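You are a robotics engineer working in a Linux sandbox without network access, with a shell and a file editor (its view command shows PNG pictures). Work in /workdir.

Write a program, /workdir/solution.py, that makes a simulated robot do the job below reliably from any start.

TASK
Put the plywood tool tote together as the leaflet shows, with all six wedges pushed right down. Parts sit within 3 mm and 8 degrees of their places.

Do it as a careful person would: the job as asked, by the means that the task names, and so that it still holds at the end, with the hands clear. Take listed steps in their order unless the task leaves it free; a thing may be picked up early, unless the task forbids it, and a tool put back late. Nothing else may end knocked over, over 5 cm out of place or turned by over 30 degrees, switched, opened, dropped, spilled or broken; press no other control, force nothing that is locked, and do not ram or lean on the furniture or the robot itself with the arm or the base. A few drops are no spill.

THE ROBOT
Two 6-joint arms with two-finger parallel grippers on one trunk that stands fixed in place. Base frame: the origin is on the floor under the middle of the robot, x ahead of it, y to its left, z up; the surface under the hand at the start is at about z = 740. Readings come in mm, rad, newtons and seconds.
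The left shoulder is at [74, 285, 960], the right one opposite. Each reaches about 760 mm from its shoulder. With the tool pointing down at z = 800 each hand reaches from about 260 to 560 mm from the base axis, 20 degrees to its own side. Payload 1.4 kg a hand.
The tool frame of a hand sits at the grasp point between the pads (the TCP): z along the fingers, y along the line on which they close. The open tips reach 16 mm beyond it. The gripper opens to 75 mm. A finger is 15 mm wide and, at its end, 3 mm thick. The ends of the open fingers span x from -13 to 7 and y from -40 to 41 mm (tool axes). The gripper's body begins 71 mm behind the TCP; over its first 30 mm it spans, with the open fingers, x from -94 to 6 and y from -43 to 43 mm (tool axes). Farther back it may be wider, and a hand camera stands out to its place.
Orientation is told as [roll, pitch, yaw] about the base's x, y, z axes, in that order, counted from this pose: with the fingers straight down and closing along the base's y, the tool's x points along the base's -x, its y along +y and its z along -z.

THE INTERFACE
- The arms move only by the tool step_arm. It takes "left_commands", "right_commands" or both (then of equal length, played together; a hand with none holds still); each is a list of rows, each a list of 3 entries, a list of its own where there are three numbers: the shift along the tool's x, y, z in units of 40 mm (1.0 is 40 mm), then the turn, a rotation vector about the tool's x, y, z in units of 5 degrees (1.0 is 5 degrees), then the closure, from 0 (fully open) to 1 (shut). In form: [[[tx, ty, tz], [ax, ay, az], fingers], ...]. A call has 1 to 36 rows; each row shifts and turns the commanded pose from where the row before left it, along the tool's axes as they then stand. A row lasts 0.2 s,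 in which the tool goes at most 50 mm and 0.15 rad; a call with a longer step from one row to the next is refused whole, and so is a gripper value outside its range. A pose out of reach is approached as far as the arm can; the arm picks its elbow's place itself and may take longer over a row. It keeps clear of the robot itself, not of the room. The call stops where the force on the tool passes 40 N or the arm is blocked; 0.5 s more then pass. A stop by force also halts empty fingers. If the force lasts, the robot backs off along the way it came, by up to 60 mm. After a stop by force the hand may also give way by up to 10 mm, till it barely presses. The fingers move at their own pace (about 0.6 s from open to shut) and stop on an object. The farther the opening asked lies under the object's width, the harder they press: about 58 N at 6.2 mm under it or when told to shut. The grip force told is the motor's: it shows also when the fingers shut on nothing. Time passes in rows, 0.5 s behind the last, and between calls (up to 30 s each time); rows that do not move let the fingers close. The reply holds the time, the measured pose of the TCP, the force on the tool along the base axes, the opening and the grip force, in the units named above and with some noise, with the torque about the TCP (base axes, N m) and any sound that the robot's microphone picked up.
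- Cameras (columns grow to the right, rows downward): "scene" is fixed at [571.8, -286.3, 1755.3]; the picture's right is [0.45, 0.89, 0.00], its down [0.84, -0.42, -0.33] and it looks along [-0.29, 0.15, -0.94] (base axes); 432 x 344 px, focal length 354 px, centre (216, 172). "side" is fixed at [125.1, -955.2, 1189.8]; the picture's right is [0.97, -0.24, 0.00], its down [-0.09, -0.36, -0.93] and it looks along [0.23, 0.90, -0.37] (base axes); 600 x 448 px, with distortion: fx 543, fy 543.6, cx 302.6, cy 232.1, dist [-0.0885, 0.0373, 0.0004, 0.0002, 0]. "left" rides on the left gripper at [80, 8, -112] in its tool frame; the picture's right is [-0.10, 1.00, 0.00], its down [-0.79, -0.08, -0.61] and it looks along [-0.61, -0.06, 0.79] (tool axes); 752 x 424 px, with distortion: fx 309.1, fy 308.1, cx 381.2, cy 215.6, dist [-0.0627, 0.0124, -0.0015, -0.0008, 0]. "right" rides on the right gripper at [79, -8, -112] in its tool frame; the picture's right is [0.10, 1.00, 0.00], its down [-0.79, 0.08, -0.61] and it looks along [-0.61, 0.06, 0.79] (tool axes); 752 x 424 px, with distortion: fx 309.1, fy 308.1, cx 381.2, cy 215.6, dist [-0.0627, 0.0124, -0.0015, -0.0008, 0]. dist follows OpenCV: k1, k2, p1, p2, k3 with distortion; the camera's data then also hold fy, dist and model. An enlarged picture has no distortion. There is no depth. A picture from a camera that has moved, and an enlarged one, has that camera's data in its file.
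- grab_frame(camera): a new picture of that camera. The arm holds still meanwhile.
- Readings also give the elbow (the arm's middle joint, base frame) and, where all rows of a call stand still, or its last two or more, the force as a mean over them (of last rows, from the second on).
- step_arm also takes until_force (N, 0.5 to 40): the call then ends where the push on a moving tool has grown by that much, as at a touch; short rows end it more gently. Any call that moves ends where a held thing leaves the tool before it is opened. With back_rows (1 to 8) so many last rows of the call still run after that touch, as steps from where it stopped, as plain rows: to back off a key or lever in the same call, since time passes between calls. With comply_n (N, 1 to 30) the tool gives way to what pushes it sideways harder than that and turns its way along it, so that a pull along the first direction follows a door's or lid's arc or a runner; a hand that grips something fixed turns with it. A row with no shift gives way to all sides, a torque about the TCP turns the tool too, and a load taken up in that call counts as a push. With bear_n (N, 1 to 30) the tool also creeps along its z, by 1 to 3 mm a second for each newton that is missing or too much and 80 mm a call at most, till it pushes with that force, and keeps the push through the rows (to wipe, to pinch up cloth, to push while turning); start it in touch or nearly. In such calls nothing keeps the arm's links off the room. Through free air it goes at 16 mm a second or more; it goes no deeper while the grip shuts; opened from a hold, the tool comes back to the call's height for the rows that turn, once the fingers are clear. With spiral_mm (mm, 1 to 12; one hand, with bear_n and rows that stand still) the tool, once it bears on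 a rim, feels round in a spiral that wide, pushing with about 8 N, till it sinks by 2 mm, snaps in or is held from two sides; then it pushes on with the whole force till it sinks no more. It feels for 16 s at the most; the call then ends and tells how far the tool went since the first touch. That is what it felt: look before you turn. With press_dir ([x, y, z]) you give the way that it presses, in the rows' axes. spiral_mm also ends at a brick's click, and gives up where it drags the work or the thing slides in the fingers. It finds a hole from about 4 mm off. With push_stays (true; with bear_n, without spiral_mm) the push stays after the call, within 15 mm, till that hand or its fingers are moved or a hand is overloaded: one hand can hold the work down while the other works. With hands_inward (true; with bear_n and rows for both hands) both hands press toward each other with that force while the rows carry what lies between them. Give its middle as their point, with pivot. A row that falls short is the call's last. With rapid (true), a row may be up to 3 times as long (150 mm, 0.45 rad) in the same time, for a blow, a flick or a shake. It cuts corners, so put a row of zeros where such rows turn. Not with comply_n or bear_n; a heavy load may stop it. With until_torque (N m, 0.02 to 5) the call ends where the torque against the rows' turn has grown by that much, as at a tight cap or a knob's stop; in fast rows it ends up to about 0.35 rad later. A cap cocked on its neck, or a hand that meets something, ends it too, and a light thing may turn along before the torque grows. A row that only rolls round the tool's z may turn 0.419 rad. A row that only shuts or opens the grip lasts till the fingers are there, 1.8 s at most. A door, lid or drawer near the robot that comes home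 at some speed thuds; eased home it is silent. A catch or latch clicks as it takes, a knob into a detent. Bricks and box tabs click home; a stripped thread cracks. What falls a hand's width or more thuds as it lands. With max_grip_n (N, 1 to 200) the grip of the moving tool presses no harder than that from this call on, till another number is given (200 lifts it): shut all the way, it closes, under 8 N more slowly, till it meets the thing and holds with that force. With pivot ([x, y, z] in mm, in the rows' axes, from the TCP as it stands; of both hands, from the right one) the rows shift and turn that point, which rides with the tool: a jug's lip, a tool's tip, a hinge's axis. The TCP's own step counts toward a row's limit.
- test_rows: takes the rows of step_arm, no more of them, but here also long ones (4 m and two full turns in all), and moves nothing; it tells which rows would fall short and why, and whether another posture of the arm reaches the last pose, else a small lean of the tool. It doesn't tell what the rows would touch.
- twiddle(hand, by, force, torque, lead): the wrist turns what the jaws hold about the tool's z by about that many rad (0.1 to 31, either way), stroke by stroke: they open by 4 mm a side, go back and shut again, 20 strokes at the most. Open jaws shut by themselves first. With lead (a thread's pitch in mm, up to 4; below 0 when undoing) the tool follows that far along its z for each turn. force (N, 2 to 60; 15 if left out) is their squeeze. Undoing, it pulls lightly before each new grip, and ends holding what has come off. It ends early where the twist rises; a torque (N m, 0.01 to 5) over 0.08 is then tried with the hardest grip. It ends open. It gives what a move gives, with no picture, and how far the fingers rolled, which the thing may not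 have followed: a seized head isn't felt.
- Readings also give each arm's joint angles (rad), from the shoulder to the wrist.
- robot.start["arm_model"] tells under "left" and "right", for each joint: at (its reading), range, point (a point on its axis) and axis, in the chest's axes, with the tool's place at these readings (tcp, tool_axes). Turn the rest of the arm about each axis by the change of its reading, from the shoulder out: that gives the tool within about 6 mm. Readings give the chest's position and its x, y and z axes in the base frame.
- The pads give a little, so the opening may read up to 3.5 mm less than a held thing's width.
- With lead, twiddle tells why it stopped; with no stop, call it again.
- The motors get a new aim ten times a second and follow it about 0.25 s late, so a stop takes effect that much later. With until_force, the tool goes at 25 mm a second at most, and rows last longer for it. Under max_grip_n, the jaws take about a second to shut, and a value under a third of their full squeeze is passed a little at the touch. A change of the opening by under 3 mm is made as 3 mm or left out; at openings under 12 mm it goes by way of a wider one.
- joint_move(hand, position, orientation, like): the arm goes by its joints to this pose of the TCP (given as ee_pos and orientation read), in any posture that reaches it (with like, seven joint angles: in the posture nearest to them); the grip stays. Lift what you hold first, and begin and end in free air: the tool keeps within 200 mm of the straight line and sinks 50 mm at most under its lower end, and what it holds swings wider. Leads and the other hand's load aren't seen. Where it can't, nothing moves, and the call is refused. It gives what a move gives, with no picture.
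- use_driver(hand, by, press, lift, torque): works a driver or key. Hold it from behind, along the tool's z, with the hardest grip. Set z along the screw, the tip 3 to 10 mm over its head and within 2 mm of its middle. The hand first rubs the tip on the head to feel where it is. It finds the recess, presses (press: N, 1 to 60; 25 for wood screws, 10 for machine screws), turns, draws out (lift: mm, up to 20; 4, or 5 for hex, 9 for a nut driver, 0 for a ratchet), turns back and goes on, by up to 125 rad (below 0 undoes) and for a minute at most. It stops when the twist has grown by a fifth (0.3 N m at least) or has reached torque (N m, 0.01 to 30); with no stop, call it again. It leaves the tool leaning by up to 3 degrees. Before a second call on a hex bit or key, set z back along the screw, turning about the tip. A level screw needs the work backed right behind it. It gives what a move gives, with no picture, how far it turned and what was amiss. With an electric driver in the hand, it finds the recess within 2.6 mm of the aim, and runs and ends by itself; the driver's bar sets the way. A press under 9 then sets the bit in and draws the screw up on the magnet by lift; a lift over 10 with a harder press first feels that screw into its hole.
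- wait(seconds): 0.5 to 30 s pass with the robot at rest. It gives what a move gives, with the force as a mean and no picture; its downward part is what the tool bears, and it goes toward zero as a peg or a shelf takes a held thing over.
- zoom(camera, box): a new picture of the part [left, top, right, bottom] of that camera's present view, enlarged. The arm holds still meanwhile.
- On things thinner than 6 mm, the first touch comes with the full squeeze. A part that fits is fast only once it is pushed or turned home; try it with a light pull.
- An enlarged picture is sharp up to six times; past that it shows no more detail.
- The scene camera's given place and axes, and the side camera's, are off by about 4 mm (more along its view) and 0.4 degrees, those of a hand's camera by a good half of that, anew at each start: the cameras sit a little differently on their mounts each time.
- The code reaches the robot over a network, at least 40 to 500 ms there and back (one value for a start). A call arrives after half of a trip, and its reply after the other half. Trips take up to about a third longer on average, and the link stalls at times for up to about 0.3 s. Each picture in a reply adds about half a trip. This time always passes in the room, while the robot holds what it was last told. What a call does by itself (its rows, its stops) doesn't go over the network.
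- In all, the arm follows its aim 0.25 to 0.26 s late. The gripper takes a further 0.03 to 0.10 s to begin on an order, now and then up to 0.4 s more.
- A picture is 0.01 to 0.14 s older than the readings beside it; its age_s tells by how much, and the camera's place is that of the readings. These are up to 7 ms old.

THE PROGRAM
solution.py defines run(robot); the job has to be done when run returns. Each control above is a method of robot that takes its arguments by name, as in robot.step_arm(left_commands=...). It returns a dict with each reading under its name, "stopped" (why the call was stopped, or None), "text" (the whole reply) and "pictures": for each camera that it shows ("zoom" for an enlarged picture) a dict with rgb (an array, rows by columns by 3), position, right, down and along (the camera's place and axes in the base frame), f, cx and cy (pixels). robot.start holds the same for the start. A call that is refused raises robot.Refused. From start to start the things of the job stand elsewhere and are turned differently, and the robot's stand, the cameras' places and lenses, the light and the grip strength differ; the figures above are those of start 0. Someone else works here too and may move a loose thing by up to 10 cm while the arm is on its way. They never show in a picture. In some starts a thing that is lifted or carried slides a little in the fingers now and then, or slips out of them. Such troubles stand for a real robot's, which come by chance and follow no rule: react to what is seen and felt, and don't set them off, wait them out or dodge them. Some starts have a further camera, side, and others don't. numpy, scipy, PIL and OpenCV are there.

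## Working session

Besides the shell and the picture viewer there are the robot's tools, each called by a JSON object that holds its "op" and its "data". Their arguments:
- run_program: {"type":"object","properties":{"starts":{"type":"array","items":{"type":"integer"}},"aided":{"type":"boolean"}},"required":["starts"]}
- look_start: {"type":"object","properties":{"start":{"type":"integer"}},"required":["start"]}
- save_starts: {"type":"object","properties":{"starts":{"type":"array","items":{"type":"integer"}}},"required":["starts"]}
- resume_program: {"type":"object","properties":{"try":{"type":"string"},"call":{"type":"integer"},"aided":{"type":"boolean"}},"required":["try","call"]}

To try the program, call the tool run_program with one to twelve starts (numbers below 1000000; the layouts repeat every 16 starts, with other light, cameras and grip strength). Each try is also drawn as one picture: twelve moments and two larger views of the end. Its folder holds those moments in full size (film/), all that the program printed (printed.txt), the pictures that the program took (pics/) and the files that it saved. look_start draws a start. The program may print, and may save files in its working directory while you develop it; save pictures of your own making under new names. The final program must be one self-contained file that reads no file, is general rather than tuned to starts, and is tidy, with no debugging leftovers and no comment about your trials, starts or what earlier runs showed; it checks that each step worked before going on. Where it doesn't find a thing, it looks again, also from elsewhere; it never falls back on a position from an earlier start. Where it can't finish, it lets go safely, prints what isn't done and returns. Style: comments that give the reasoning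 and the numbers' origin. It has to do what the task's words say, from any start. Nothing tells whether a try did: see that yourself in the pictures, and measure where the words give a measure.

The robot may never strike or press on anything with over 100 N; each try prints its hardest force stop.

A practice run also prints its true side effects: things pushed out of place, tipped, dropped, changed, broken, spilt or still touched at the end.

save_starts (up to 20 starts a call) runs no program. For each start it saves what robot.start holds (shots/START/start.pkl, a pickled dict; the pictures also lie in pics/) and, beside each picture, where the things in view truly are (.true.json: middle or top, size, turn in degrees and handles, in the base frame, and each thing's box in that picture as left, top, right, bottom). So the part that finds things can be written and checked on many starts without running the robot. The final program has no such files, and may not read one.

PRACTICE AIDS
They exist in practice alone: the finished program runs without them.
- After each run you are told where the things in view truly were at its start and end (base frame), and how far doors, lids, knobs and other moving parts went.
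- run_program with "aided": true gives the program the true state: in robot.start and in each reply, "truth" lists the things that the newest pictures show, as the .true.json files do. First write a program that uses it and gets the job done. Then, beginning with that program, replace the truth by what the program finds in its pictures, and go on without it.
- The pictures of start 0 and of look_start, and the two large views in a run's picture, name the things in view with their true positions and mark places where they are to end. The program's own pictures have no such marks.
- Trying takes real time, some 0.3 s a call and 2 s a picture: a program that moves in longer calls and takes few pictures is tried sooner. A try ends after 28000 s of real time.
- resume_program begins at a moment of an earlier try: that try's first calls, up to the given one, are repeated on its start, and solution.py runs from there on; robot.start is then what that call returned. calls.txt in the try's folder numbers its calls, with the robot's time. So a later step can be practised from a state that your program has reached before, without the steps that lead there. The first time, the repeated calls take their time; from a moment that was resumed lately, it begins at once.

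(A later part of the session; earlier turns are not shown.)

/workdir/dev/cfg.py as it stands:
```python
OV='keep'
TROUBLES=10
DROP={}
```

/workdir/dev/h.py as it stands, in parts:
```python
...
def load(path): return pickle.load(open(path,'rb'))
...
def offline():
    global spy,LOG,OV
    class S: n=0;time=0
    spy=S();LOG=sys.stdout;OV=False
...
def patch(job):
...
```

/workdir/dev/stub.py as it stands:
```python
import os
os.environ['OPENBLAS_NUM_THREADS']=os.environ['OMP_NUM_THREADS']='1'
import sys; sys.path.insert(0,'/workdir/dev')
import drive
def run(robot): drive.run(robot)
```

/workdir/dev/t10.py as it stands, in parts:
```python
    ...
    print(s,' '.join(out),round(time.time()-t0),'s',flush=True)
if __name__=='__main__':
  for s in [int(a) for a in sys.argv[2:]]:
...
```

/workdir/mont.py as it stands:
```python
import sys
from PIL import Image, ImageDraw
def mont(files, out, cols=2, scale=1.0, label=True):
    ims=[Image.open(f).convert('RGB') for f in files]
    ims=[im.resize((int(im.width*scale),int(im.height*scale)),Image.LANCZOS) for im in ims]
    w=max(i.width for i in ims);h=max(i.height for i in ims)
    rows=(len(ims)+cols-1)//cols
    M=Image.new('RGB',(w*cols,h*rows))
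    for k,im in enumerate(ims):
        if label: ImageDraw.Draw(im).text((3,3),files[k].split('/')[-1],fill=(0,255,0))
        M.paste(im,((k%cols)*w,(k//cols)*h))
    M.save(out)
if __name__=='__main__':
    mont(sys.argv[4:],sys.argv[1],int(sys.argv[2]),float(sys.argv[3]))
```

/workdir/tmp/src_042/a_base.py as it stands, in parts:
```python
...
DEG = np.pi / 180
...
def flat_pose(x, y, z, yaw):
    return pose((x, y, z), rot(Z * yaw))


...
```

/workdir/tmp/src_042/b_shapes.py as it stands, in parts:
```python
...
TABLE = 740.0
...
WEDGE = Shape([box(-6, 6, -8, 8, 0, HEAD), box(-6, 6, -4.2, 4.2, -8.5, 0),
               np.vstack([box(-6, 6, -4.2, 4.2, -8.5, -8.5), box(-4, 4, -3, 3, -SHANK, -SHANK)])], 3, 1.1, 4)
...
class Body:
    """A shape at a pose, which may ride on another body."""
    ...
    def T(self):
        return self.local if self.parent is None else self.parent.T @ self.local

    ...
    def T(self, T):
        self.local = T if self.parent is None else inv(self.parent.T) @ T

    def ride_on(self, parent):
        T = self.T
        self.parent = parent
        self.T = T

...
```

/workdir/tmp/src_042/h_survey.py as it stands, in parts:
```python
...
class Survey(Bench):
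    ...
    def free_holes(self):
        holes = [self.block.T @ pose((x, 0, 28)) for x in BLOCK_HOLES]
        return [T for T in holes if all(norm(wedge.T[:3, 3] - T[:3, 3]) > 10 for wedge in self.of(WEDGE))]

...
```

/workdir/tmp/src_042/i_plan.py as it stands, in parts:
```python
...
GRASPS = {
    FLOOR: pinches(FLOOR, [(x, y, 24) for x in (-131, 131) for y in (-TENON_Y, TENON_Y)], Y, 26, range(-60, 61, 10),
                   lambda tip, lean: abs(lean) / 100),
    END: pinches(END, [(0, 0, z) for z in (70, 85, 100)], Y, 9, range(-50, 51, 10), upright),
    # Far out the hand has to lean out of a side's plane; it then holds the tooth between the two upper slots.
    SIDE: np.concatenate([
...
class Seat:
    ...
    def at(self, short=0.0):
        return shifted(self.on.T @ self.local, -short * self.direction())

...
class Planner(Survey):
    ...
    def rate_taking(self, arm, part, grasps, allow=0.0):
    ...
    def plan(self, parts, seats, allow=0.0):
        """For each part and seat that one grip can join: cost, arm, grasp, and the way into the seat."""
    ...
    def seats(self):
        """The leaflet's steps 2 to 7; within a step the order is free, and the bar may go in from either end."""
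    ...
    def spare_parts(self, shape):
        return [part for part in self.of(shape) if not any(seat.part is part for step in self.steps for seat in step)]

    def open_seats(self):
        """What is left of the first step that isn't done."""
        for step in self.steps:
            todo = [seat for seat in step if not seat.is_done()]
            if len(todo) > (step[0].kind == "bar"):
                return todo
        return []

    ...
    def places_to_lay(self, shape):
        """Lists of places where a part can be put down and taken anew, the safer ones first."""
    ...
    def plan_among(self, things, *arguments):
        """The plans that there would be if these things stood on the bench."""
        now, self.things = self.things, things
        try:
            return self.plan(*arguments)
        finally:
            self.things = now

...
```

View /workdir/tmp/m.png

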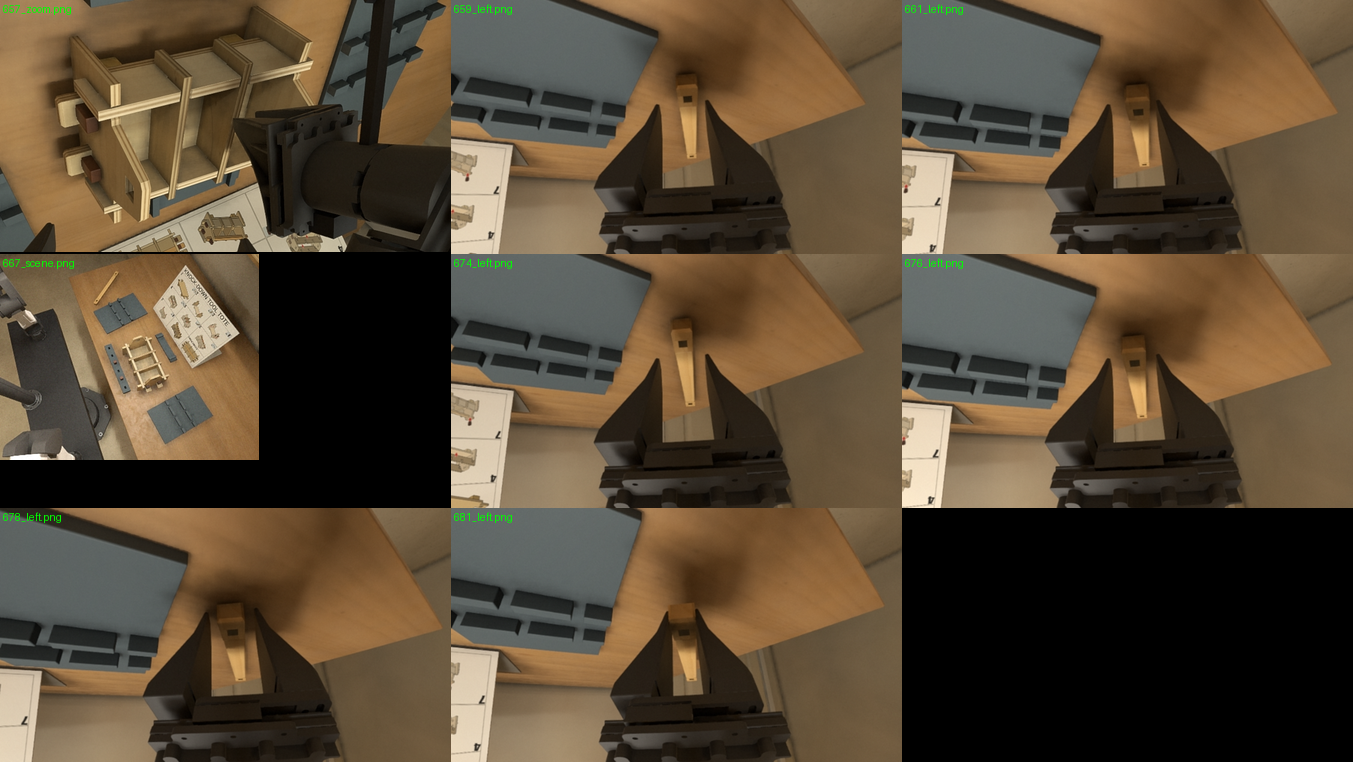

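{"op": "run_program", "data": {"starts": [204,205,206,207,208,209,210,211]}}

```text
start 204: the program ran to its end; ended at 1499 s after 1061 calls; force stops 0; side effects: none; picture: runs/043_start204/film.png
truly, at the start (base frame, mm): tote floor middle [351.0, -62.0, 758.0], turned -94.0 degrees; handle bar middle [505.0, -84.0, 767.0], turned -84.0 degrees; tote end middle [327.0, 280.0, 824.0], turned 20.0 degrees; tote side middle [346.0, 228.0, 776.0], turned 20.0 degrees; tote divider middle [365.0, 176.0, 776.0], turned 20.0 degrees; tote end middle [332.0, -496.0, 824.0], turned -22.0 degrees; tote side middle [353.0, -445.0, 776.0], turned -22.0 degrees; tote divider middle [373.0, -394.0, 776.0], turned -22.0 degrees; wedge middle [210.0, 12.0, 763.0], turned 60.0 degrees; wedge middle [209.0, -87.0, 770.0], turned -88.0 degrees; wedge middle [211.0, -133.0, 770.0], turned -88.0 degrees; wedge middle [213.0, -179.0, 770.0], turned -88.0 degrees; wedge middle [252.0, -159.0, 763.0], turned 9.0 degrees; wedge middle [217.0, -271.0, 770.0], turned -88.0 degrees; wedge block middle [212.0, -156.0, 754.0], turned -88.0 degrees; left panel holder middle [346.0, 228.0, 752.0], turned -70.0 degrees
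truly, at the end (base frame, mm): tote floor middle [377.0, -62.0, 758.0], turned -88.0 degrees; handle bar middle [376.0, -61.0, 866.0], turned -89.0 degrees; tote end middle [374.0, 43.0, 815.0], turned 2.0 degrees; tote side middle [321.0, -64.0, 803.0], turned -88.0 degrees; tote divider middle [375.0, -28.0, 803.0], turned 2.0 degrees; tote end middle [379.0, -167.0, 815.0], turned 2.0 degrees; tote side middle [432.0, -60.0, 803.0], turned 92.0 degrees; tote divider middle [377.0, -96.0, 803.0], turned 2.0 degrees; wedge middle [343.0, 54.0, 778.0], turned -88.0 degrees; wedge middle [350.0, -179.0, 778.0], turned -88.0 degrees; wedge middle [404.0, 56.0, 778.0], turned -88.0 degrees; wedge middle [379.0, -177.0, 876.0], turned -89.0 degrees; wedge middle [216.0, -224.0, 770.0], turned 92.0 degrees; wedge middle [410.0, -177.0, 778.0], turned 91.0 degrees
Hitch: no hand can bring a wedge to its place.
Hitch: no hand can bring a wedge to its place.
Hitch: no hand can bring a wedge to its place.
Hitch: no hand can bring a wedge to its place.
Hitch: no hand can bring a wedge to its place.
Hitch: no hand can bring a wedge to its place.
Hitch: no hand can bring a wedge to its place.
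Hitch: no hand can bring a wedge to its place.
Hitch: no hand can bring a wedge to its place.
Hitch: no hand can bring a wedge to its place.
Hitch: no hand can bring a wedge to its place.
Hitch: no hand can bring a wedge to its place.
Hitch: no hand can bring a wedge to its place.
Hitch: no hand can bring a wedge to its place.
Hitch: no hand can bring a wedge to its place.
Hitch: no hand can bring a wedge to its place.
Hitch: no hand can bring a wedge to its place.
Hitch: no hand can bring a wedge to its place.
Hitch: no hand can bring a wedge to its place.
Hitch: no hand can bring a wedge to its place.
Hitch: no hand can bring a wedge to its place.
Hitch: no hand can bring a wedge to its place.
Hitch: no hand can bring a wedge to its place.
Hitch: no hand can bring a wedge to its place.
Hitch: no hand can bring a wedge to its place.
Not done: wedge.

start 205: the program ran to its end; ended at 1248 s after 789 calls; force stops 0; side effects: none; picture: runs/043_start205/film.png
truly, at the start (base frame, mm): tote floor middle [489.0, -22.0, 758.0], turned 83.0 degrees; handle bar middle [642.0, -146.0, 767.0], turned -68.0 degrees; tote end middle [482.0, 288.0, 824.0], turned -1.0 degrees; tote side middle [480.0, 233.0, 776.0], turned -1.0 degrees; tote divider middle [479.0, 178.0, 776.0], turned -1.0 degrees; tote end middle [500.0, -529.0, 824.0], turned 12.0 degrees; tote side middle [488.0, -475.0, 776.0], turned 12.0 degrees; tote divider middle [476.0, -421.0, 776.0], turned 12.0 degrees; wedge middle [370.0, -5.0, 770.0], turned -90.0 degrees; wedge middle [370.0, -51.0, 770.0], turned -90.0 degrees; wedge middle [370.0, -97.0, 770.0], turned -90.0 degrees; wedge middle [370.0, -143.0, 770.0], turned -90.0 degrees; wedge middle [307.0, -164.0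, 746.0], turned 27.0 degrees; wedge middle [370.0, -235.0, 770.0], turned -90.0 degrees; wedge block middle [370.0, -120.0, 754.0], turned -90.0 degrees; left panel holder middle [480.0, 233.0, 752.0], turned -91.0 degrees
truly, at the end (base frame, mm): tote floor middle [489.0, -62.0, 758.0], turned 89.0 degrees; handle bar middle [489.0, -62.0, 866.0], turned -91.0 degrees; tote end middle [491.0, 42.0, 815.0], turned -1.0 degrees; tote side middle [433.0, -61.0, 803.0], turned -91.0 degrees; tote divider middle [489.0, -28.0, 803.0], turned -1.0 degrees; tote end middle [487.0, -167.0, 815.0], turned -1.0 degrees; tote side middle [544.0, -63.0, 803.0], turned 89.0 degrees; tote divider middle [488.0, -96.0, 803.0], turned -1.0 degrees; wedge middle [521.0, 54.0, 778.0], turned 89.0 degrees; wedge middle [461.0, 55.0, 778.0], turned -91.0 degrees; wedge middle [490.0, 55.0, 876.0], turned -91.0 degrees; wedge middle [487.0, -178.0, 876.0], turned -91.0 degrees; wedge middle [517.0, -178.0, 778.0], turned 89.0 degrees; wedge middle [457.0, -177.0, 778.0], turned -91.0 degrees
Hitch: the floor is not where it should be.
The tote is together and all six wedges are down.

start 206: the program ran to its end; ended at 1278 s after 780 calls; force stops 0; side effects: none; picture: runs/043_start206/film.png
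truly, at the start (base frame, mm): tote floor middle [526.0, 107.0, 758.0], turned 79.0 degrees; handle bar middle [654.0, 63.0, 767.0], turned -88.0 degrees; tote end middle [534.0, 439.0, 824.0], turned -7.0 degrees; tote side middle [526.0, 385.0, 776.0], turned -7.0 degrees; tote divider middle [519.0, 330.0, 776.0], turned -7.0 degrees; tote end middle [476.0, -356.0, 824.0], turned -9.0 degrees; tote side middle [485.0, -301.0, 776.0], turned -9.0 degrees; tote divider middle [493.0, -247.0, 776.0], turned -9.0 degrees; wedge middle [376.0, 181.0, 763.0], turned -106.0 degrees; wedge middle [368.0, 98.0, 770.0], turned -94.0 degrees; wedge middle [365.0, 52.0, 770.0], turned -94.0 degrees; wedge middle [414.0, 20.0, 748.0], turned 77.0 degrees; wedge middle [359.0, -40.0, 770.0], turned -94.0 degrees; wedge middle [356.0, -86.0, 770.0], turned -94.0 degrees; wedge block middle [364.0, 29.0, 754.0], turned -94.0 degrees; right panel holder middle [485.0, -301.0, 752.0], turned -99.0 degrees
truly, at the end (base frame, mm): tote floor middle [488.0, 27.0, 758.0], turned 90.0 degrees; handle bar middle [487.0, 28.0, 866.0], turned -90.0 degrees; tote end middle [487.0, 132.0, 815.0], turned 0.0 degrees; tote side middle [543.0, 28.0, 803.0], turned -90.0 degrees; tote divider middle [487.0, 61.0, 803.0], turned 0.0 degrees; tote end middle [488.0, -78.0, 815.0], turned 0.0 degrees; tote side middle [432.0, 27.0, 803.0], turned 90.0 degrees; tote divider middle [487.0, -7.0, 803.0], turned 0.0 degrees; wedge middle [517.0, 144.0, 778.0], turned -90.0 degrees; wedge middle [457.0, 143.0, 778.0], turned 90.0 degrees; wedge middle [486.0, 144.0, 876.0], turned -89.0 degrees; wedge middle [488.0, -88.0, 876.0], turned 90.0 degrees; wedge middle [459.0, -89.0, 778.0],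 turned -90.0 degrees; wedge middle [518.0, -89.0, 778.0], turned -90.0 degrees
The tote is together and all six wedges are down.

start 207: the program ran to its end; ended at 1285 s after 840 calls; force stops 0; side effects: none; picture: runs/043_start207/film.png
truly, at the start (base frame, mm): tote floor middle [448.0, -10.0, 758.0], turned -89.0 degrees; handle bar middle [607.0, 32.0, 767.0], turned -93.0 degrees; tote end middle [442.0, 402.0, 824.0], turned 9.0 degrees; tote side middle [450.0, 348.0, 776.0], turned 9.0 degrees; tote divider middle [459.0, 294.0, 776.0], turned 9.0 degrees; tote end middle [419.0, -345.0, 824.0], turned -13.0 degrees; tote side middle [431.0, -292.0, 776.0], turned -13.0 degrees; tote divider middle [444.0, -238.0, 776.0], turned -13.0 degrees; wedge middle [275.0, 140.0, 748.0], turned 123.0 degrees; wedge middle [320.0, 99.0, 770.0], turned -90.0 degrees; wedge middle [320.0, 53.0, 770.0], turned -90.0 degrees; wedge middle [320.0, 7.0, 770.0], turned -90.0 degrees; wedge middle [369.0, -42.0, 746.0], turned -122.0 degrees; wedge middle [292.0, -138.0, 763.0], turned -119.0 degrees; wedge block middle [320.0, 30.0, 754.0], turned -90.0 degrees; right panel holder middle [431.0, -292.0, 752.0], turned -103.0 degrees
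truly, at the end (base frame, mm): tote floor middle [477.0, -15.0, 758.0], turned -91.0 degrees; handle bar middle [477.0, -15.0, 866.0], turned -91.0 degrees; tote end middle [479.0, 90.0, 815.0], turned -1.0 degrees; tote side middle [421.0, -14.0, 803.0], turned -91.0 degrees; tote divider middle [477.0, 19.0, 803.0], turned -1.0 degrees; tote end middle [475.0, -120.0, 815.0], turned -1.0 degrees; tote side middle [532.0, -16.0, 803.0], turned 89.0 degrees; tote divider middle [476.0, -49.0, 803.0], turned -1.0 degrees; wedge middle [509.0, 101.0, 778.0], turned 89.0 degrees; wedge middle [449.0, 102.0, 778.0], turned 89.0 degrees; wedge middle [479.0, 101.0, 876.0], turned -91.0 degrees; wedge middle [505.0, -132.0, 778.0], turned -91.0 degrees; wedge middle [445.0, -131.0, 778.0], turned 89.0 degrees; wedge middle [475.0, -131.0, 876.0], turned -92.0 degrees
Hitch: the right hand has fallen short of its aim.
The tote is together and all six wedges are down.

start 208: the program ran to its end; ended at 1438 s after 844 calls; force stops 0; side effects: none; picture: runs/043_start208/film.png
truly, at the start (base frame, mm): tote floor middle [372.0, -170.0, 758.0], turned -85.0 degrees; handle bar middle [495.0, -148.0, 767.0], turned -97.0 degrees; tote end middle [362.0, 258.0, 824.0], turned -12.0 degrees; tote side middle [350.0, 205.0, 776.0], turned -12.0 degrees; tote divider middle [338.0, 151.0, 776.0], turned -12.0 degrees; tote end middle [379.0, -508.0, 824.0], turned -9.0 degrees; tote side middle [387.0, -454.0, 776.0], turned -9.0 degrees; tote divider middle [396.0, -399.0, 776.0], turned -9.0 degrees; wedge middle [187.0, 28.0, 763.0], turned -118.0 degrees; wedge middle [252.0, -7.0, 763.0], turned -114.0 degrees; wedge middle [188.0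, -106.0, 763.0], turned 28.0 degrees; wedge middle [220.0, -143.0, 770.0], turned -90.0 degrees; wedge middle [276.0, -216.0, 746.0], turned -10.0 degrees; wedge middle [220.0, -235.0, 770.0], turned -90.0 degrees; wedge block middle [220.0, -120.0, 754.0], turned -90.0 degrees; right panel holder middle [387.0, -454.0, 752.0], turned -99.0 degrees
truly, at the end (base frame, mm): tote floor middle [364.0, -105.0, 758.0], turned -89.0 degrees; handle bar middle [364.0, -105.0, 866.0], turned -89.0 degrees; tote end middle [363.0, 1.0, 815.0], turned 1.0 degrees; tote side middle [308.0, -105.0, 803.0], turned -89.0 degrees; tote divider middle [363.0, -70.0, 803.0], turned 1.0 degrees; tote end middle [365.0, -209.0, 815.0], turned 1.0 degrees; tote side middle [419.0, -104.0, 803.0], turned 91.0 degrees; tote divider middle [364.0, -138.0, 803.0], turned 1.0 degrees; wedge middle [393.0, 12.0, 778.0], turned -89.0 degrees; wedge middle [395.0, -220.0, 778.0], turned -89.0 degrees; wedge middle [335.0, -221.0, 778.0], turned 91.0 degrees; wedge middle [334.0, 11.0, 778.0], turned 91.0 degrees; wedge middle [362.0, 11.0, 876.0], turned 91.0 degrees; wedge middle [365.0, -221.0, 876.0], turned 91.0 degrees
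Hitch: the left hand has fallen short of its aim.
The tote is together and all six wedges are down.

start 209: the program ran to its end; ended at 1307 s after 876 calls; force stops 0; side effects: none; picture: runs/043_start209/film.png
truly, at the start (base frame, mm): tote floor middle [406.0, -15.0, 758.0], turned -97.0 degrees; handle bar middle [543.0, -81.0, 767.0], turned -87.0 degrees; tote end middle [425.0, 348.0, 824.0], turned -10.0 degrees; tote side middle [415.0, 294.0, 776.0], turned -10.0 degrees; tote divider middle [405.0, 240.0, 776.0], turned -10.0 degrees; tote end middle [391.0, -425.0, 824.0], turned -21.0 degrees; tote side middle [411.0, -374.0, 776.0], turned -21.0 degrees; tote divider middle [430.0, -322.0, 776.0], turned -21.0 degrees; wedge middle [239.0, 108.0, 763.0], turned 28.0 degrees; wedge middle [303.0, 80.0, 763.0], turned -132.0 degrees; wedge middle [315.0, 33.0, 748.0], turned 126.0 degrees; wedge middle [270.0, -43.0, 770.0], turned -90.0 degrees; wedge middle [270.0, -89.0, 770.0], turned -90.0 degrees; wedge middle [238.0, -121.0, 763.0], turned -159.0 degrees; wedge block middle [270.0, -20.0, 754.0], turned -90.0 degrees; left panel holder middle [415.0, 294.0, 752.0], turned -100.0 degrees
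truly, at the end (base frame, mm): tote floor middle [400.0, -11.0, 758.0], turned -89.0 degrees; handle bar middle [400.0, -12.0, 866.0], turned -89.0 degrees; tote end middle [397.0, 94.0, 815.0], turned 1.0 degrees; tote side middle [344.0, -12.0, 803.0], turned -89.0 degrees; tote divider middle [398.0, 24.0, 803.0], turned 1.0 degrees; tote end middle [402.0, -116.0, 815.0], turned 1.0 degrees; tote side middle [455.0, -9.0, 803.0], turned 91.0 degrees; tote divider middle [400.0, -44.0, 803.0], turned 1.0 degrees; wedge middle [427.0, 106.0, 778.0], turned 91.0 degrees; wedge middle [402.0, -128.0, 876.0], turned -90.0 degrees; wedge middle [367.0, 105.0, 778.0], turned 91.0 degrees; wedge middle [398.0, 105.0, 876.0], turned -89.0 degrees; wedge middle [372.0, -128.0, 778.0], turned 91.0 degrees; wedge middle [432.0, -126.0, 778.0], turned 92.0 degrees
Hitch: the bar has slid, and the end covers its hole.
The tote is together and all six wedges are down.

start 210: the program ran to its end; ended at 1044 s after 743 calls; force stops 0; side effects: none; picture: runs/043_start210/film.png
truly, at the start (base frame, mm): tote floor middle [516.0, 42.0, 758.0], turned -99.0 degrees; handle bar middle [644.0, 66.0, 767.0], turned -91.0 degrees; tote end middle [517.0, 422.0, 824.0], turned 1.0 degrees; tote side middle [518.0, 367.0, 776.0], turned 1.0 degrees; tote divider middle [520.0, 312.0, 776.0], turned 1.0 degrees; tote end middle [514.0, -370.0, 824.0], turned -1.0 degrees; tote side middle [515.0, -315.0, 776.0], turned -1.0 degrees; tote divider middle [515.0, -260.0, 776.0], turned -1.0 degrees; wedge middle [370.0, 145.0, 770.0], turned -90.0 degrees; wedge middle [336.0, 127.0, 763.0], turned 123.0 degrees; wedge middle [370.0, 53.0, 770.0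], turned -90.0 degrees; wedge middle [370.0, 7.0, 770.0], turned -90.0 degrees; wedge middle [404.0, -19.0, 763.0], turned -177.0 degrees; wedge middle [403.0, -108.0, 763.0], turned -58.0 degrees; wedge block middle [370.0, 30.0, 754.0], turned -90.0 degrees; left panel holder middle [518.0, 367.0, 752.0], turned -89.0 degrees
truly, at the end (base frame, mm): tote floor middle [487.0, 29.0, 758.0], turned -89.0 degrees; handle bar middle [487.0, 29.0, 866.0], turned -89.0 degrees; tote end middle [486.0, 134.0, 815.0], turned 1.0 degrees; tote side middle [542.0, 30.0, 803.0], turned -89.0 degrees; tote divider middle [486.0, 63.0, 803.0], turned 1.0 degrees; tote end middle [488.0, -76.0, 815.0], turned 1.0 degrees; tote side middle [431.0, 28.0, 803.0], turned 91.0 degrees; tote divider middle [487.0, -5.0, 803.0], turned 1.0 degrees; wedge middle [516.0, 146.0, 778.0], turned -89.0 degrees; wedge middle [456.0, 145.0, 778.0], turned -89.0 degrees; wedge middle [485.0, 145.0, 876.0], turned -89.0 degrees; wedge middle [488.0, -87.0, 876.0], turned -87.0 degrees; wedge middle [459.0, -88.0, 778.0], turned -89.0 degrees; wedge middle [518.0, -87.0, 778.0], turned 91.0 degrees
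Hitch: the hand has met something.
The tote is together and all six wedges are down.

start 211: the program ran to its end; ended at 1403 s after 754 calls; force stops 0; side effects: none; picture: runs/043_start211/film.png
truly, at the start (base frame, mm): tote floor middle [363.0, 34.0, 758.0], turned 77.0 degrees; handle bar middle [505.0, 60.0, 767.0], turned -88.0 degrees; tote end middle [359.0, 442.0, 824.0], turned 4.0 degrees; tote side middle [362.0, 387.0, 776.0], turned 4.0 degrees; tote divider middle [366.0, 333.0, 776.0], turned 4.0 degrees; tote end middle [332.0, -348.0, 824.0], turned 6.0 degrees; tote side middle [326.0, -293.0, 776.0], turned 6.0 degrees; tote divider middle [320.0, -238.0, 776.0], turned 6.0 degrees; wedge middle [193.0, 167.0, 763.0], turned -171.0 degrees; wedge middle [191.0, 75.0, 763.0], turned -98.0 degrees; wedge middle [224.0, 119.0, 770.0], turned -89.0 degrees; wedge middle [225.0, 73.0, 770.0], turned -89.0 degrees; wedge middle [225.0, 27.0, 770.0], turned -89.0 degrees; wedge middle [225.0, -19.0, 770.0], turned -89.0 degrees; wedge block middle [224.0, 96.0, 754.0], turned -89.0 degrees; left panel holder middle [362.0, 387.0, 752.0], turned -86.0 degrees
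truly, at the end (base frame, mm): tote floor middle [378.0, 10.0, 758.0], turned 90.0 degrees; handle bar middle [378.0, 10.0, 866.0], turned -90.0 degrees; tote end middle [377.0, 115.0, 815.0], turned 0.0 degrees; tote side middle [433.0, 10.0, 803.0], turned -90.0 degrees; tote divider middle [378.0, 44.0, 803.0], turned 0.0 degrees; tote end middle [379.0, -95.0, 815.0], turned 0.0 degrees; tote side middle [322.0, 10.0, 803.0], turned 90.0 degrees; tote divider middle [378.0, -24.0, 803.0], turned 0.0 degrees; wedge middle [407.0, 126.0, 778.0], turned -90.0 degrees; wedge middle [378.0, -106.0, 876.0], turned -90.0 degrees; wedge middle [348.0, 126.0, 778.0], turned 90.0 degrees; wedge middle [376.0, 126.0, 876.0], turned -90.0 degrees; wedge middle [349.0, -107.0, 778.0], turned -90.0 degrees
The tote is together and all six wedges are down.
```

```bash
cd /workdir; cp solution.py tmp/solution_042.py; python dev/chk.py <<'EOF'
205: tote floor middle [489.0, -62.0, 758.0], turned 89.0 degrees; handle bar middle [489.0, -62.0, 866.0], turned -91.0 degrees; tote end middle [491.0, 42.0, 815.0], turned -1.0 degrees; tote side middle [433.0, -61.0, 803.0], turned -91.0 degrees; tote divider middle [489.0, -28.0, 803.0], turned -1.0 degrees; tote end middle [487.0, -167.0, 815.0], turned -1.0 degrees; tote side middle [544.0, -63.0, 803.0], turned 89.0 degrees; tote divider middle [488.0, -96.0, 803.0], turned -1.0 degrees; wedge middle [521.0, 54.0, 778.0], turned 89.0 degrees; wedge middle [461.0, 55.0, 778.0], turned -91.0 degrees; wedge middle [490.0, 55.0, 876.0], turned -91.0 degrees; wedge middle [487.0, -178.0, 876.0], turned -91.0 degrees; wedge middle [517.0, -178.0, 778.0], turned 89.0 degrees; wedge middle [457.0, -177.0, 778.0], turned -91.0 degrees
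206: tote floor middle [488.0, 27.0, 758.0], turned 90.0 degrees; handle bar middle [487.0, 28.0, 866.0], turned -90.0 degrees; tote end middle [487.0, 132.0, 815.0], turned 0.0 degrees; tote side middle [543.0, 28.0, 803.0], turned -90.0 degrees; tote divider middle [487.0, 61.0, 803.0], turned 0.0 degrees; tote end middle [488.0, -78.0, 815.0], turned 0.0 degrees; tote side middle [432.0, 27.0, 803.0], turned 90.0 degrees; tote divider middle [487.0, -7.0, 803.0], turned 0.0 degrees; wedge middle [517.0, 144.0, 778.0], turned -90.0 degrees; wedge middle [457.0, 143.0, 778.0], turned 90.0 degrees; wedge middle [486.0, 144.0, 876.0], turned -89.0 degrees; wedge middle [488.0, -88.0, 876.0], turned 90.0 degrees; wedge middle [459.0, -89.0, 778.0], turned -90.0 degrees; wedge middle [518.0, -89.0, 778.0], turned -90.0 degrees
207: tote floor middle [477.0, -15.0, 758.0], turned -91.0 degrees; handle bar middle [477.0, -15.0, 866.0], turned -91.0 degrees; tote end middle [479.0, 90.0, 815.0], turned -1.0 degrees; tote side middle [421.0, -14.0, 803.0], turned -91.0 degrees; tote divider middle [477.0, 19.0, 803.0], turned -1.0 degrees; tote end middle [475.0, -120.0, 815.0], turned -1.0 degrees; tote side middle [532.0, -16.0, 803.0], turned 89.0 degrees; tote divider middle [476.0, -49.0, 803.0], turned -1.0 degrees; wedge middle [509.0, 101.0, 778.0], turned 89.0 degrees; wedge middle [449.0, 102.0, 778.0], turned 89.0 degrees; wedge middle [479.0, 101.0, 876.0], turned -91.0 degrees; wedge middle [505.0, -132.0, 778.0], turned -91.0 degrees; wedge middle [445.0, -131.0, 778.0], turned 89.0 degrees; wedge middle [475.0, -131.0, 876.0], turned -92.0 degrees
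208: tote floor middle [364.0, -105.0, 758.0], turned -89.0 degrees; handle bar middle [364.0, -105.0, 866.0], turned -89.0 degrees; tote end middle [363.0, 1.0, 815.0], turned 1.0 degrees; tote side middle [308.0, -105.0, 803.0], turned -89.0 degrees; tote divider middle [363.0, -70.0, 803.0], turned 1.0 degrees; tote end middle [365.0, -209.0, 815.0], turned 1.0 degrees; tote side middle [419.0, -104.0, 803.0], turned 91.0 degrees; tote divider middle [364.0, -138.0, 803.0], turned 1.0 degrees; wedge middle [393.0, 12.0, 778.0], turned -89.0 degrees; wedge middle [395.0, -220.0, 778.0], turned -89.0 degrees; wedge middle [335.0, -221.0, 778.0], turned 91.0 degrees; wedge middle [334.0, 11.0, 778.0], turned 91.0 degrees; wedge middle [362.0, 11.0, 876.0], turned 91.0 degrees; wedge middle [365.0, -221.0, 876.0], turned 91.0 degrees
209: tote floor middle [400.0, -11.0, 758.0], turned -89.0 degrees; handle bar middle [400.0, -12.0, 866.0], turned -89.0 degrees; tote end middle [397.0, 94.0, 815.0], turned 1.0 degrees; tote side middle [344.0, -12.0, 803.0], turned -89.0 degrees; tote divider middle [398.0, 24.0, 803.0], turned 1.0 degrees; tote end middle [402.0, -116.0, 815.0], turned 1.0 degrees; tote side middle [455.0, -9.0, 803.0], turned 91.0 degrees; tote divider middle [400.0, -44.0, 803.0], turned 1.0 degrees; wedge middle [427.0, 106.0, 778.0], turned 91.0 degrees; wedge middle [402.0, -128.0, 876.0], turned -90.0 degrees; wedge middle [367.0, 105.0, 778.0], turned 91.0 degrees; wedge middle [398.0, 105.0, 876.0], turned -89.0 degrees; wedge middle [372.0, -128.0, 778.0], turned 91.0 degrees; wedge middle [432.0, -126.0, 778.0], turned 92.0 degrees
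210: tote floor middle [487.0, 29.0, 758.0], turned -89.0 degrees; handle bar middle [487.0, 29.0, 866.0], turned -89.0 degrees; tote end middle [486.0, 134.0, 815.0], turned 1.0 degrees; tote side middle [542.0, 30.0, 803.0], turned -89.0 degrees; tote divider middle [486.0, 63.0, 803.0], turned 1.0 degrees; tote end middle [488.0, -76.0, 815.0], turned 1.0 degrees; tote side middle [431.0, 28.0, 803.0], turned 91.0 degrees; tote divider middle [487.0, -5.0, 803.0], turned 1.0 degrees; wedge middle [516.0, 146.0, 778.0], turned -89.0 degrees; wedge middle [456.0, 145.0, 778.0], turned -89.0 degrees; wedge middle [485.0, 145.0, 876.0], turned -89.0 degrees; wedge middle [488.0, -87.0, 876.0], turned -87.0 degrees; wedge middle [459.0, -88.0, 778.0], turned -89.0 degrees; wedge middle [518.0, -87.0, 778.0], turned 91.0 degrees
211: tote floor middle [378.0, 10.0, 758.0], turned 90.0 degrees; handle bar middle [378.0, 10.0, 866.0], turned -90.0 degrees; tote end middle [377.0, 115.0, 815.0], turned 0.0 degrees; tote side middle [433.0, 10.0, 803.0], turned -90.0 degrees; tote divider middle [378.0, 44.0, 803.0], turned 0.0 degrees; tote end middle [379.0, -95.0, 815.0], turned 0.0 degrees; tote side middle [322.0, 10.0, 803.0], turned 90.0 degrees; tote divider middle [378.0, -24.0, 803.0], turned 0.0 degrees; wedge middle [407.0, 126.0, 778.0], turned -90.0 degrees; wedge middle [378.0, -106.0, 876.0], turned -90.0 degrees; wedge middle [348.0, 126.0, 778.0], turned 90.0 degrees; wedge middle [376.0, 126.0, 876.0], turned -90.0 degrees; wedge middle [349.0, -107.0, 778.0], turned -90.0 degrees
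EOF
P=runs/043_start211/pics; Q=runs/043_start204/pics; python mont.py tmp/m.png 2 0.9 $(ls $P/*.png | sort -t/ -k4 -n | tail -2) $(ls $Q/*_scene.png | sort -t/ -k4 -n | tail -1) $(ls $Q/*_left.png | sort -t/ -k4 -n | tail -1)
```

```text
205 seats filled 13 of 13; worst mm 1.0 (wedge) worst deg 0.0 worst z 0.0
206 seats filled 13 of 13; worst mm 1.5 (tote divider) worst deg 1.0 worst z 0.0
207 seats filled 13 of 13; worst mm 0.9 (tote divider) worst deg 1.0 worst z 0.0
208 seats filled 13 of 13; worst mm 1.8 (tote divider) worst deg 0.0 worst z 0.0
209 seats filled 13 of 13; worst mm 2.0 (tote divider) worst deg 1.0 worst z 0.0
210 seats filled 13 of 13; worst mm 0.9 (tote divider) worst deg 2.0 worst z 0.0
211 seats filled 12 of 13; worst mm 1.0 (wedge) worst deg 0.0 worst z 0.0
```

View /workdir/tmp/m.png

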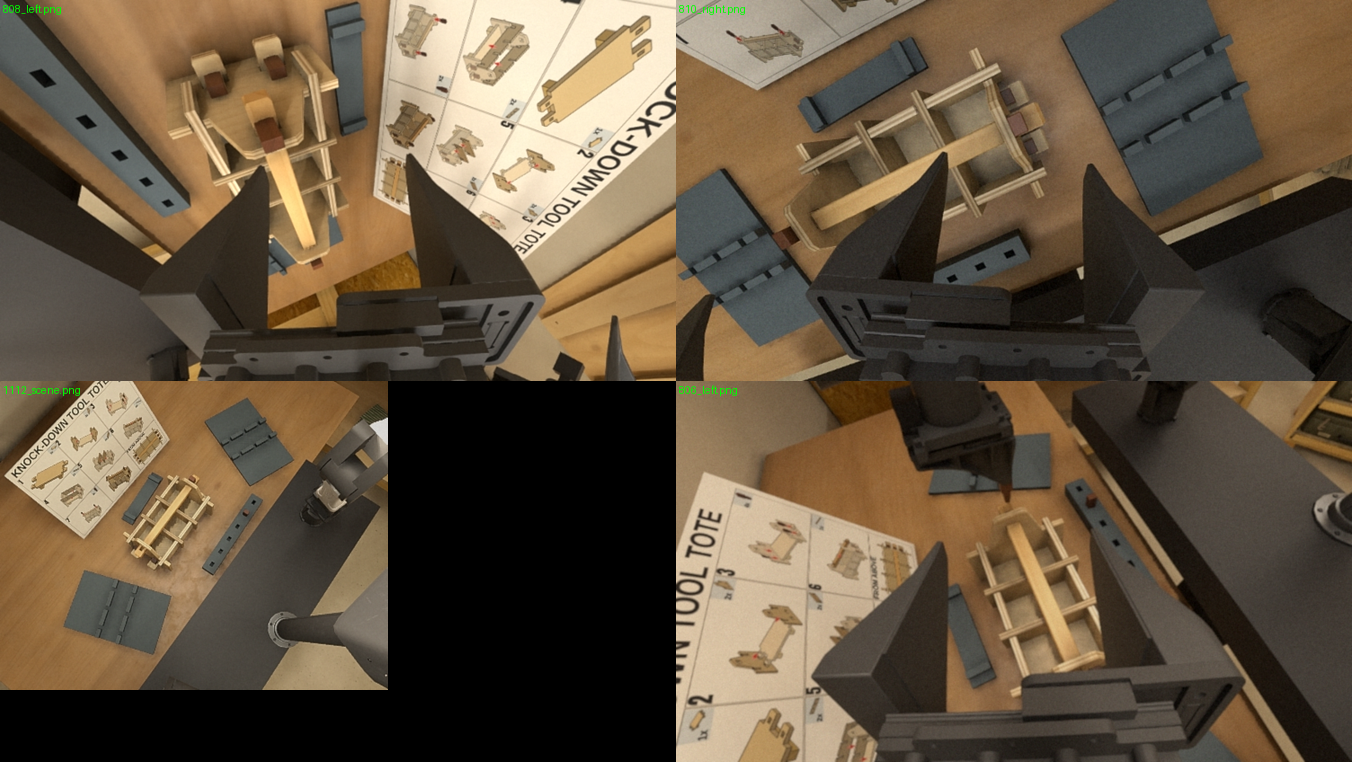

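```bash
cd /workdir/dev; ls -d ../runs/*_start{12,44,28,60} 2>/dev/null; cat > t70.py <<'EOF'
from h import *
offline()
def built(b,x,y,yaw,upto=5):
    b.steps=b.seats();b.floor.T=flat_pose(x,y,TABLE,np.pi/2+yaw*DEG)
    for st in b.steps[:upto]:
        for seat in st[:1] if st[0].kind=='bar' else st:
            p=b.spare_parts(seat.shape)[0];p.ride_on(seat.on);p.local=p.home=seat.local;seat.part=p
def state():
    b=load(sorted(glob.glob('/workdir/runs/0[34]*_start44/ck_*.pkl'),key=lambda f:(f.split('/')[-2],-int(f.split('_')[-1][:-4])))[-1]);patch(b)
    built(b,377,-62,2)
    s=b.steps[5][1];p=b.spare_parts(WEDGE)[0];p.ride_on(b.bar);p.local=p.home=s.local;s.part=p
    w=b.spare_parts(WEDGE)[0];T=min(b.free_holes()+[w.T],key=lambda T:abs(T[1,3]+224));w.ride_on(b.block);w.T=T
    return b,w
if __name__=='__main__':
    b,w=state();print(w.T[:3,3],[s.at()[:3,3] for s in b.open_seats()],b.table_top,b.trunk.T[:3,3])
    G=GRASPS[WEDGE]
    for allow in (0,.6,1):
        for arm in b.arms:
            c=b.rate_taking(arm,w,G,allow);print(allow,arm.side,np.isfinite(c).sum(),c.min())
    for allow in (0,.6):
        for stops in b.places_to_lay(WEDGE):
            t0=time.time();P=b.plan([w],stops,allow)
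            print(allow,len(stops),len(P),'onward',sum(bool(b.plan_among([t for t in b.things if t is not w],[Body('w',WEDGE,s.at())],b.open_seats(),allow)) for _,s in P),time.time()-t0)
EOF
python t70.py
```

```text
../runs/014_start12
../runs/021_start12
../runs/035_start44
[ 211.64 -227.83  768.  ] [array([372.95,  53.93, 874.  ])] [[ 183.35 -753.84]
 [ 760.    511.28]] [ -0.1   0.  960. ]
0 left 0 inf
0 right 16 1.069594940338172
0.6 left 6 1.606588058072279
0.6 right 27 1.069594940338172
1 left 6 1.606588058072279
1 right 42 1.069594940338172
0 5 5 onward 5 4.785972595214844
0 90 34 onward 34 46.98938488960266
0 90 0 onward 0 0.45766162872314453
0.6 5 5 onward 5 5.142429828643799
0.6 90 73 onward 73 85.80703926086426
0.6 90 0 onward 0 0.6509764194488525
```

```bash
cd /workdir; Q=runs/043_start204/pics; ls $Q | grep png | sort -n | awk -F_ '$1>=790 && $1<=880' | tr '\n' ' '; echo; ls $Q | grep scene.png | sort -n | tr '\n' ' '; echo;  awk '$1>=775 && $1<=830' runs/043_start204/calls.txt | tr '\n' ';'; python mont.py tmp/m.png 6 0.5 $(ls $Q/*.png | sort -t/ -k4 -n | tail -6)
```

```text
792_right.png 793_zoom.png 795_zoom.png 797_zoom.png 800_zoom.png 802_right.png 803_zoom.png 806_left.png 807_right.png 808_zoom.png 809_zoom.png 811_zoom.png 812_zoom.png 814_zoom.png 815_zoom.png 818_zoom.png 819_zoom.png 821_zoom.png 822_zoom.png 824_zoom.png 825_zoom.png 828_zoom.png 829_zoom.png 833_zoom.png 834_zoom.png 837_zoom.png 845_zoom.png 847_right.png 849_right.png 851_right.png 859_scene.png 860_zoom.png 861_zoom.png 862_zoom.png 863_zoom.png 864_zoom.png 866_right.png 868_right.png 870_right.png 877_scene.png 878_zoom.png 879_zoom.png 880_zoom.png 
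000_scene.png 004_scene.png 110_scene.png 859_scene.png 877_scene.png 895_scene.png 914_scene.png 932_scene.png 950_scene.png 968_scene.png 974_scene.png 980_scene.png 986_scene.png 992_scene.png 998_scene.png 1004_scene.png 1010_scene.png 1016_scene.png 1022_scene.png 1028_scene.png 1034_scene.png 1040_scene.png 1046_scene.png 1052_scene.png 1058_scene.png 1064_scene.png 1070_scene.png 1076_scene.png 1082_scene.png 1088_scene.png 1094_scene.png 1100_scene.png 1106_scene.png 1112_scene.png 
775 1190.5 s step_arm;776 1192.0 s step_arm;777 1192.1 s zoom;778 1192.3 s zoom;779 1194.2 s step_arm;780 1196.0 s step_arm;781 1196.2 s zoom;782 1198.8 s step_arm;783 1201.1 s step_arm;784 1202.3 s step_arm;785 1204.0 s step_arm;786 1205.7 s step_arm;787 1206.7 s step_arm;788 1208.2 s step_arm;789 1208.3 s zoom;790 1215.9 s step_arm;791 1216.1 s grab_frame;792 1218.3 s step_arm;793 1218.5 s grab_frame;794 1221.3 s step_arm;795 1221.5 s grab_frame;796 1222.7 s step_arm;797 1224.6 s step_arm;798 1225.6 s step_arm;799 1226.7 s step_arm;800 1228.3 s step_arm;801 1233.4 s step_arm;802 1237.7 s step_arm;803 1237.8 s grab_frame;804 1238.0 s zoom;805 1238.5 s zoom;806 1238.9 s zoom;807 1239.2 s zoom;808 1239.5 s zoom;809 1246.3 s step_arm;810 1246.5 s grab_frame;811 1248.8 s step_arm;812 1248.9 s grab_frame;813 1251.8 s step_arm;814 1251.9 s grab_frame;815 1253.7 s step_arm;816 1255.5 s step_arm;817 1256.6 s step_arm;818 1257.6 s step_arm;819 1259.3 s step_arm;820 1263.5 s step_arm;821 1263.9 s grab_frame;822 1264.1 s zoom;823 1264.4 s zoom;824 1264.9 s zoom;825 1265.2 s zoom;826 1265.5 s zoom;827 1272.3 s step_arm;828 1272.5 s grab_frame;829 1274.8 s step_arm;830 1274.9 s grab_frame;
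```

View /workdir/tmp/m.png

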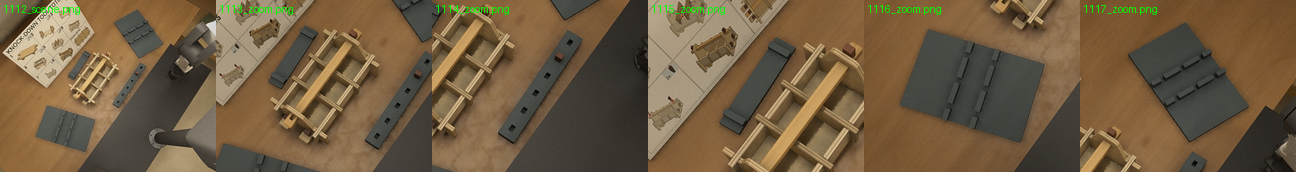

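```bash
cd /workdir; cp dev/stub.py solution.py; printf "OV='keep'\nTROUBLES=5\nDROP={}\n" > dev/cfg.py
```

```text
(no output)
```

{"op": "run_program", "data": {"starts": [204,220]}}

```text
start 204: the program ran to its end; ended at 1342 s after 890 calls; force stops 0; side effects: none; picture: runs/044_start204/film.png
truly, at the start (base frame, mm): tote floor middle [351.0, -62.0, 758.0], turned -94.0 degrees; handle bar middle [505.0, -84.0, 767.0], turned -84.0 degrees; tote end middle [327.0, 280.0, 824.0], turned 20.0 degrees; tote side middle [346.0, 228.0, 776.0], turned 20.0 degrees; tote divider middle [365.0, 176.0, 776.0], turned 20.0 degrees; tote end middle [332.0, -496.0, 824.0], turned -22.0 degrees; tote side middle [353.0, -445.0, 776.0], turned -22.0 degrees; tote divider middle [373.0, -394.0, 776.0], turned -22.0 degrees; wedge middle [210.0, 12.0, 763.0], turned 60.0 degrees; wedge middle [209.0, -87.0, 770.0], turned -88.0 degrees; wedge middle [211.0, -133.0, 770.0], turned -88.0 degrees; wedge middle [213.0, -179.0, 770.0], turned -88.0 degrees; wedge middle [252.0, -159.0, 763.0], turned 9.0 degrees; wedge middle [217.0, -271.0, 770.0], turned -88.0 degrees; wedge block middle [212.0, -156.0, 754.0], turned -88.0 degrees; left panel holder middle [346.0, 228.0, 752.0], turned -70.0 degrees
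truly, at the end (base frame, mm): tote floor middle [380.0, -63.0, 758.0], turned -89.0 degrees; handle bar middle [379.0, -63.0, 866.0], turned -88.0 degrees; tote end middle [377.0, 42.0, 815.0], turned 1.0 degrees; tote side middle [324.0, -64.0, 803.0], turned -89.0 degrees; tote divider middle [378.0, -28.0, 803.0], turned 1.0 degrees; tote end middle [382.0, -167.0, 815.0], turned 1.0 degrees; tote side middle [435.0, -61.0, 803.0], turned 91.0 degrees; tote divider middle [380.0, -96.0, 803.0], turned 1.0 degrees; wedge middle [216.0, -224.0, 770.0], turned 93.0 degrees; wedge middle [352.0, -179.0, 778.0], turned 91.0 degrees; wedge middle [347.0, 53.0, 778.0], turned 91.0 degrees; wedge middle [383.0, -178.0, 876.0], turned -88.0 degrees; wedge middle [407.0, 54.0, 778.0], turned 91.0 degrees; wedge middle [412.0, -178.0, 778.0], turned 91.0 degrees; right panel holder middle [353.0, -445.0, 752.0], turned -112.0 degrees
Hitch: no hand can bring a wedge to its place.
Hitch: no hand can bring a wedge to its place.
Hitch: no hand can bring a wedge to its place.
Hitch: no hand can bring a wedge to its place.
Hitch: no hand can bring a wedge to its place.
Not done: wedge.

start 220: the program ran to its end; ended at 1389 s after 805 calls; force stops 0; side effects: none; picture: runs/044_start220/film.png
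truly, at the start (base frame, mm): tote floor middle [351.0, -62.0, 758.0], turned -94.0 degrees; handle bar middle [505.0, -84.0, 767.0], turned -84.0 degrees; tote end middle [327.0, 280.0, 824.0], turned 20.0 degrees; tote side middle [346.0, 228.0, 776.0], turned 20.0 degrees; tote divider middle [365.0, 176.0, 776.0], turned 20.0 degrees; tote end middle [332.0, -496.0, 824.0], turned -22.0 degrees; tote side middle [353.0, -445.0, 776.0], turned -22.0 degrees; tote divider middle [373.0, -394.0, 776.0], turned -22.0 degrees; wedge middle [210.0, 12.0, 763.0], turned 60.0 degrees; wedge middle [209.0, -87.0, 770.0], turned -88.0 degrees; wedge middle [211.0, -133.0, 770.0], turned -88.0 degrees; wedge middle [213.0, -179.0, 770.0], turned -88.0 degrees; wedge middle [252.0, -159.0, 763.0], turned 9.0 degrees; wedge middle [217.0, -271.0, 770.0], turned -88.0 degrees; wedge block middle [212.0, -156.0, 754.0], turned -88.0 degrees; left panel holder middle [346.0, 228.0, 752.0], turned -70.0 degrees
truly, at the end (base frame, mm): tote floor middle [374.0, -59.0, 758.0], turned -91.0 degrees; handle bar middle [373.0, -59.0, 866.0], turned -91.0 degrees; tote end middle [375.0, 46.0, 815.0], turned -1.0 degrees; tote side middle [318.0, -58.0, 803.0], turned -91.0 degrees; tote divider middle [374.0, -25.0, 803.0], turned -1.0 degrees; tote end middle [372.0, -164.0, 815.0], turned -1.0 degrees; tote side middle [429.0, -60.0, 803.0], turned 89.0 degrees; tote divider middle [373.0, -93.0, 803.0], turned -1.0 degrees; wedge middle [346.0, 57.0, 778.0], turned 89.0 degrees; wedge middle [402.0, -176.0, 778.0], turned -91.0 degrees; wedge middle [406.0, 56.0, 778.0], turned -91.0 degrees; wedge middle [372.0, -175.0, 876.0], turned -91.0 degrees; wedge middle [375.0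, 57.0, 876.0], turned -91.0 degrees; wedge middle [343.0, -175.0, 778.0], turned -91.0 degrees
The tote is together and all six wedges are down.
```

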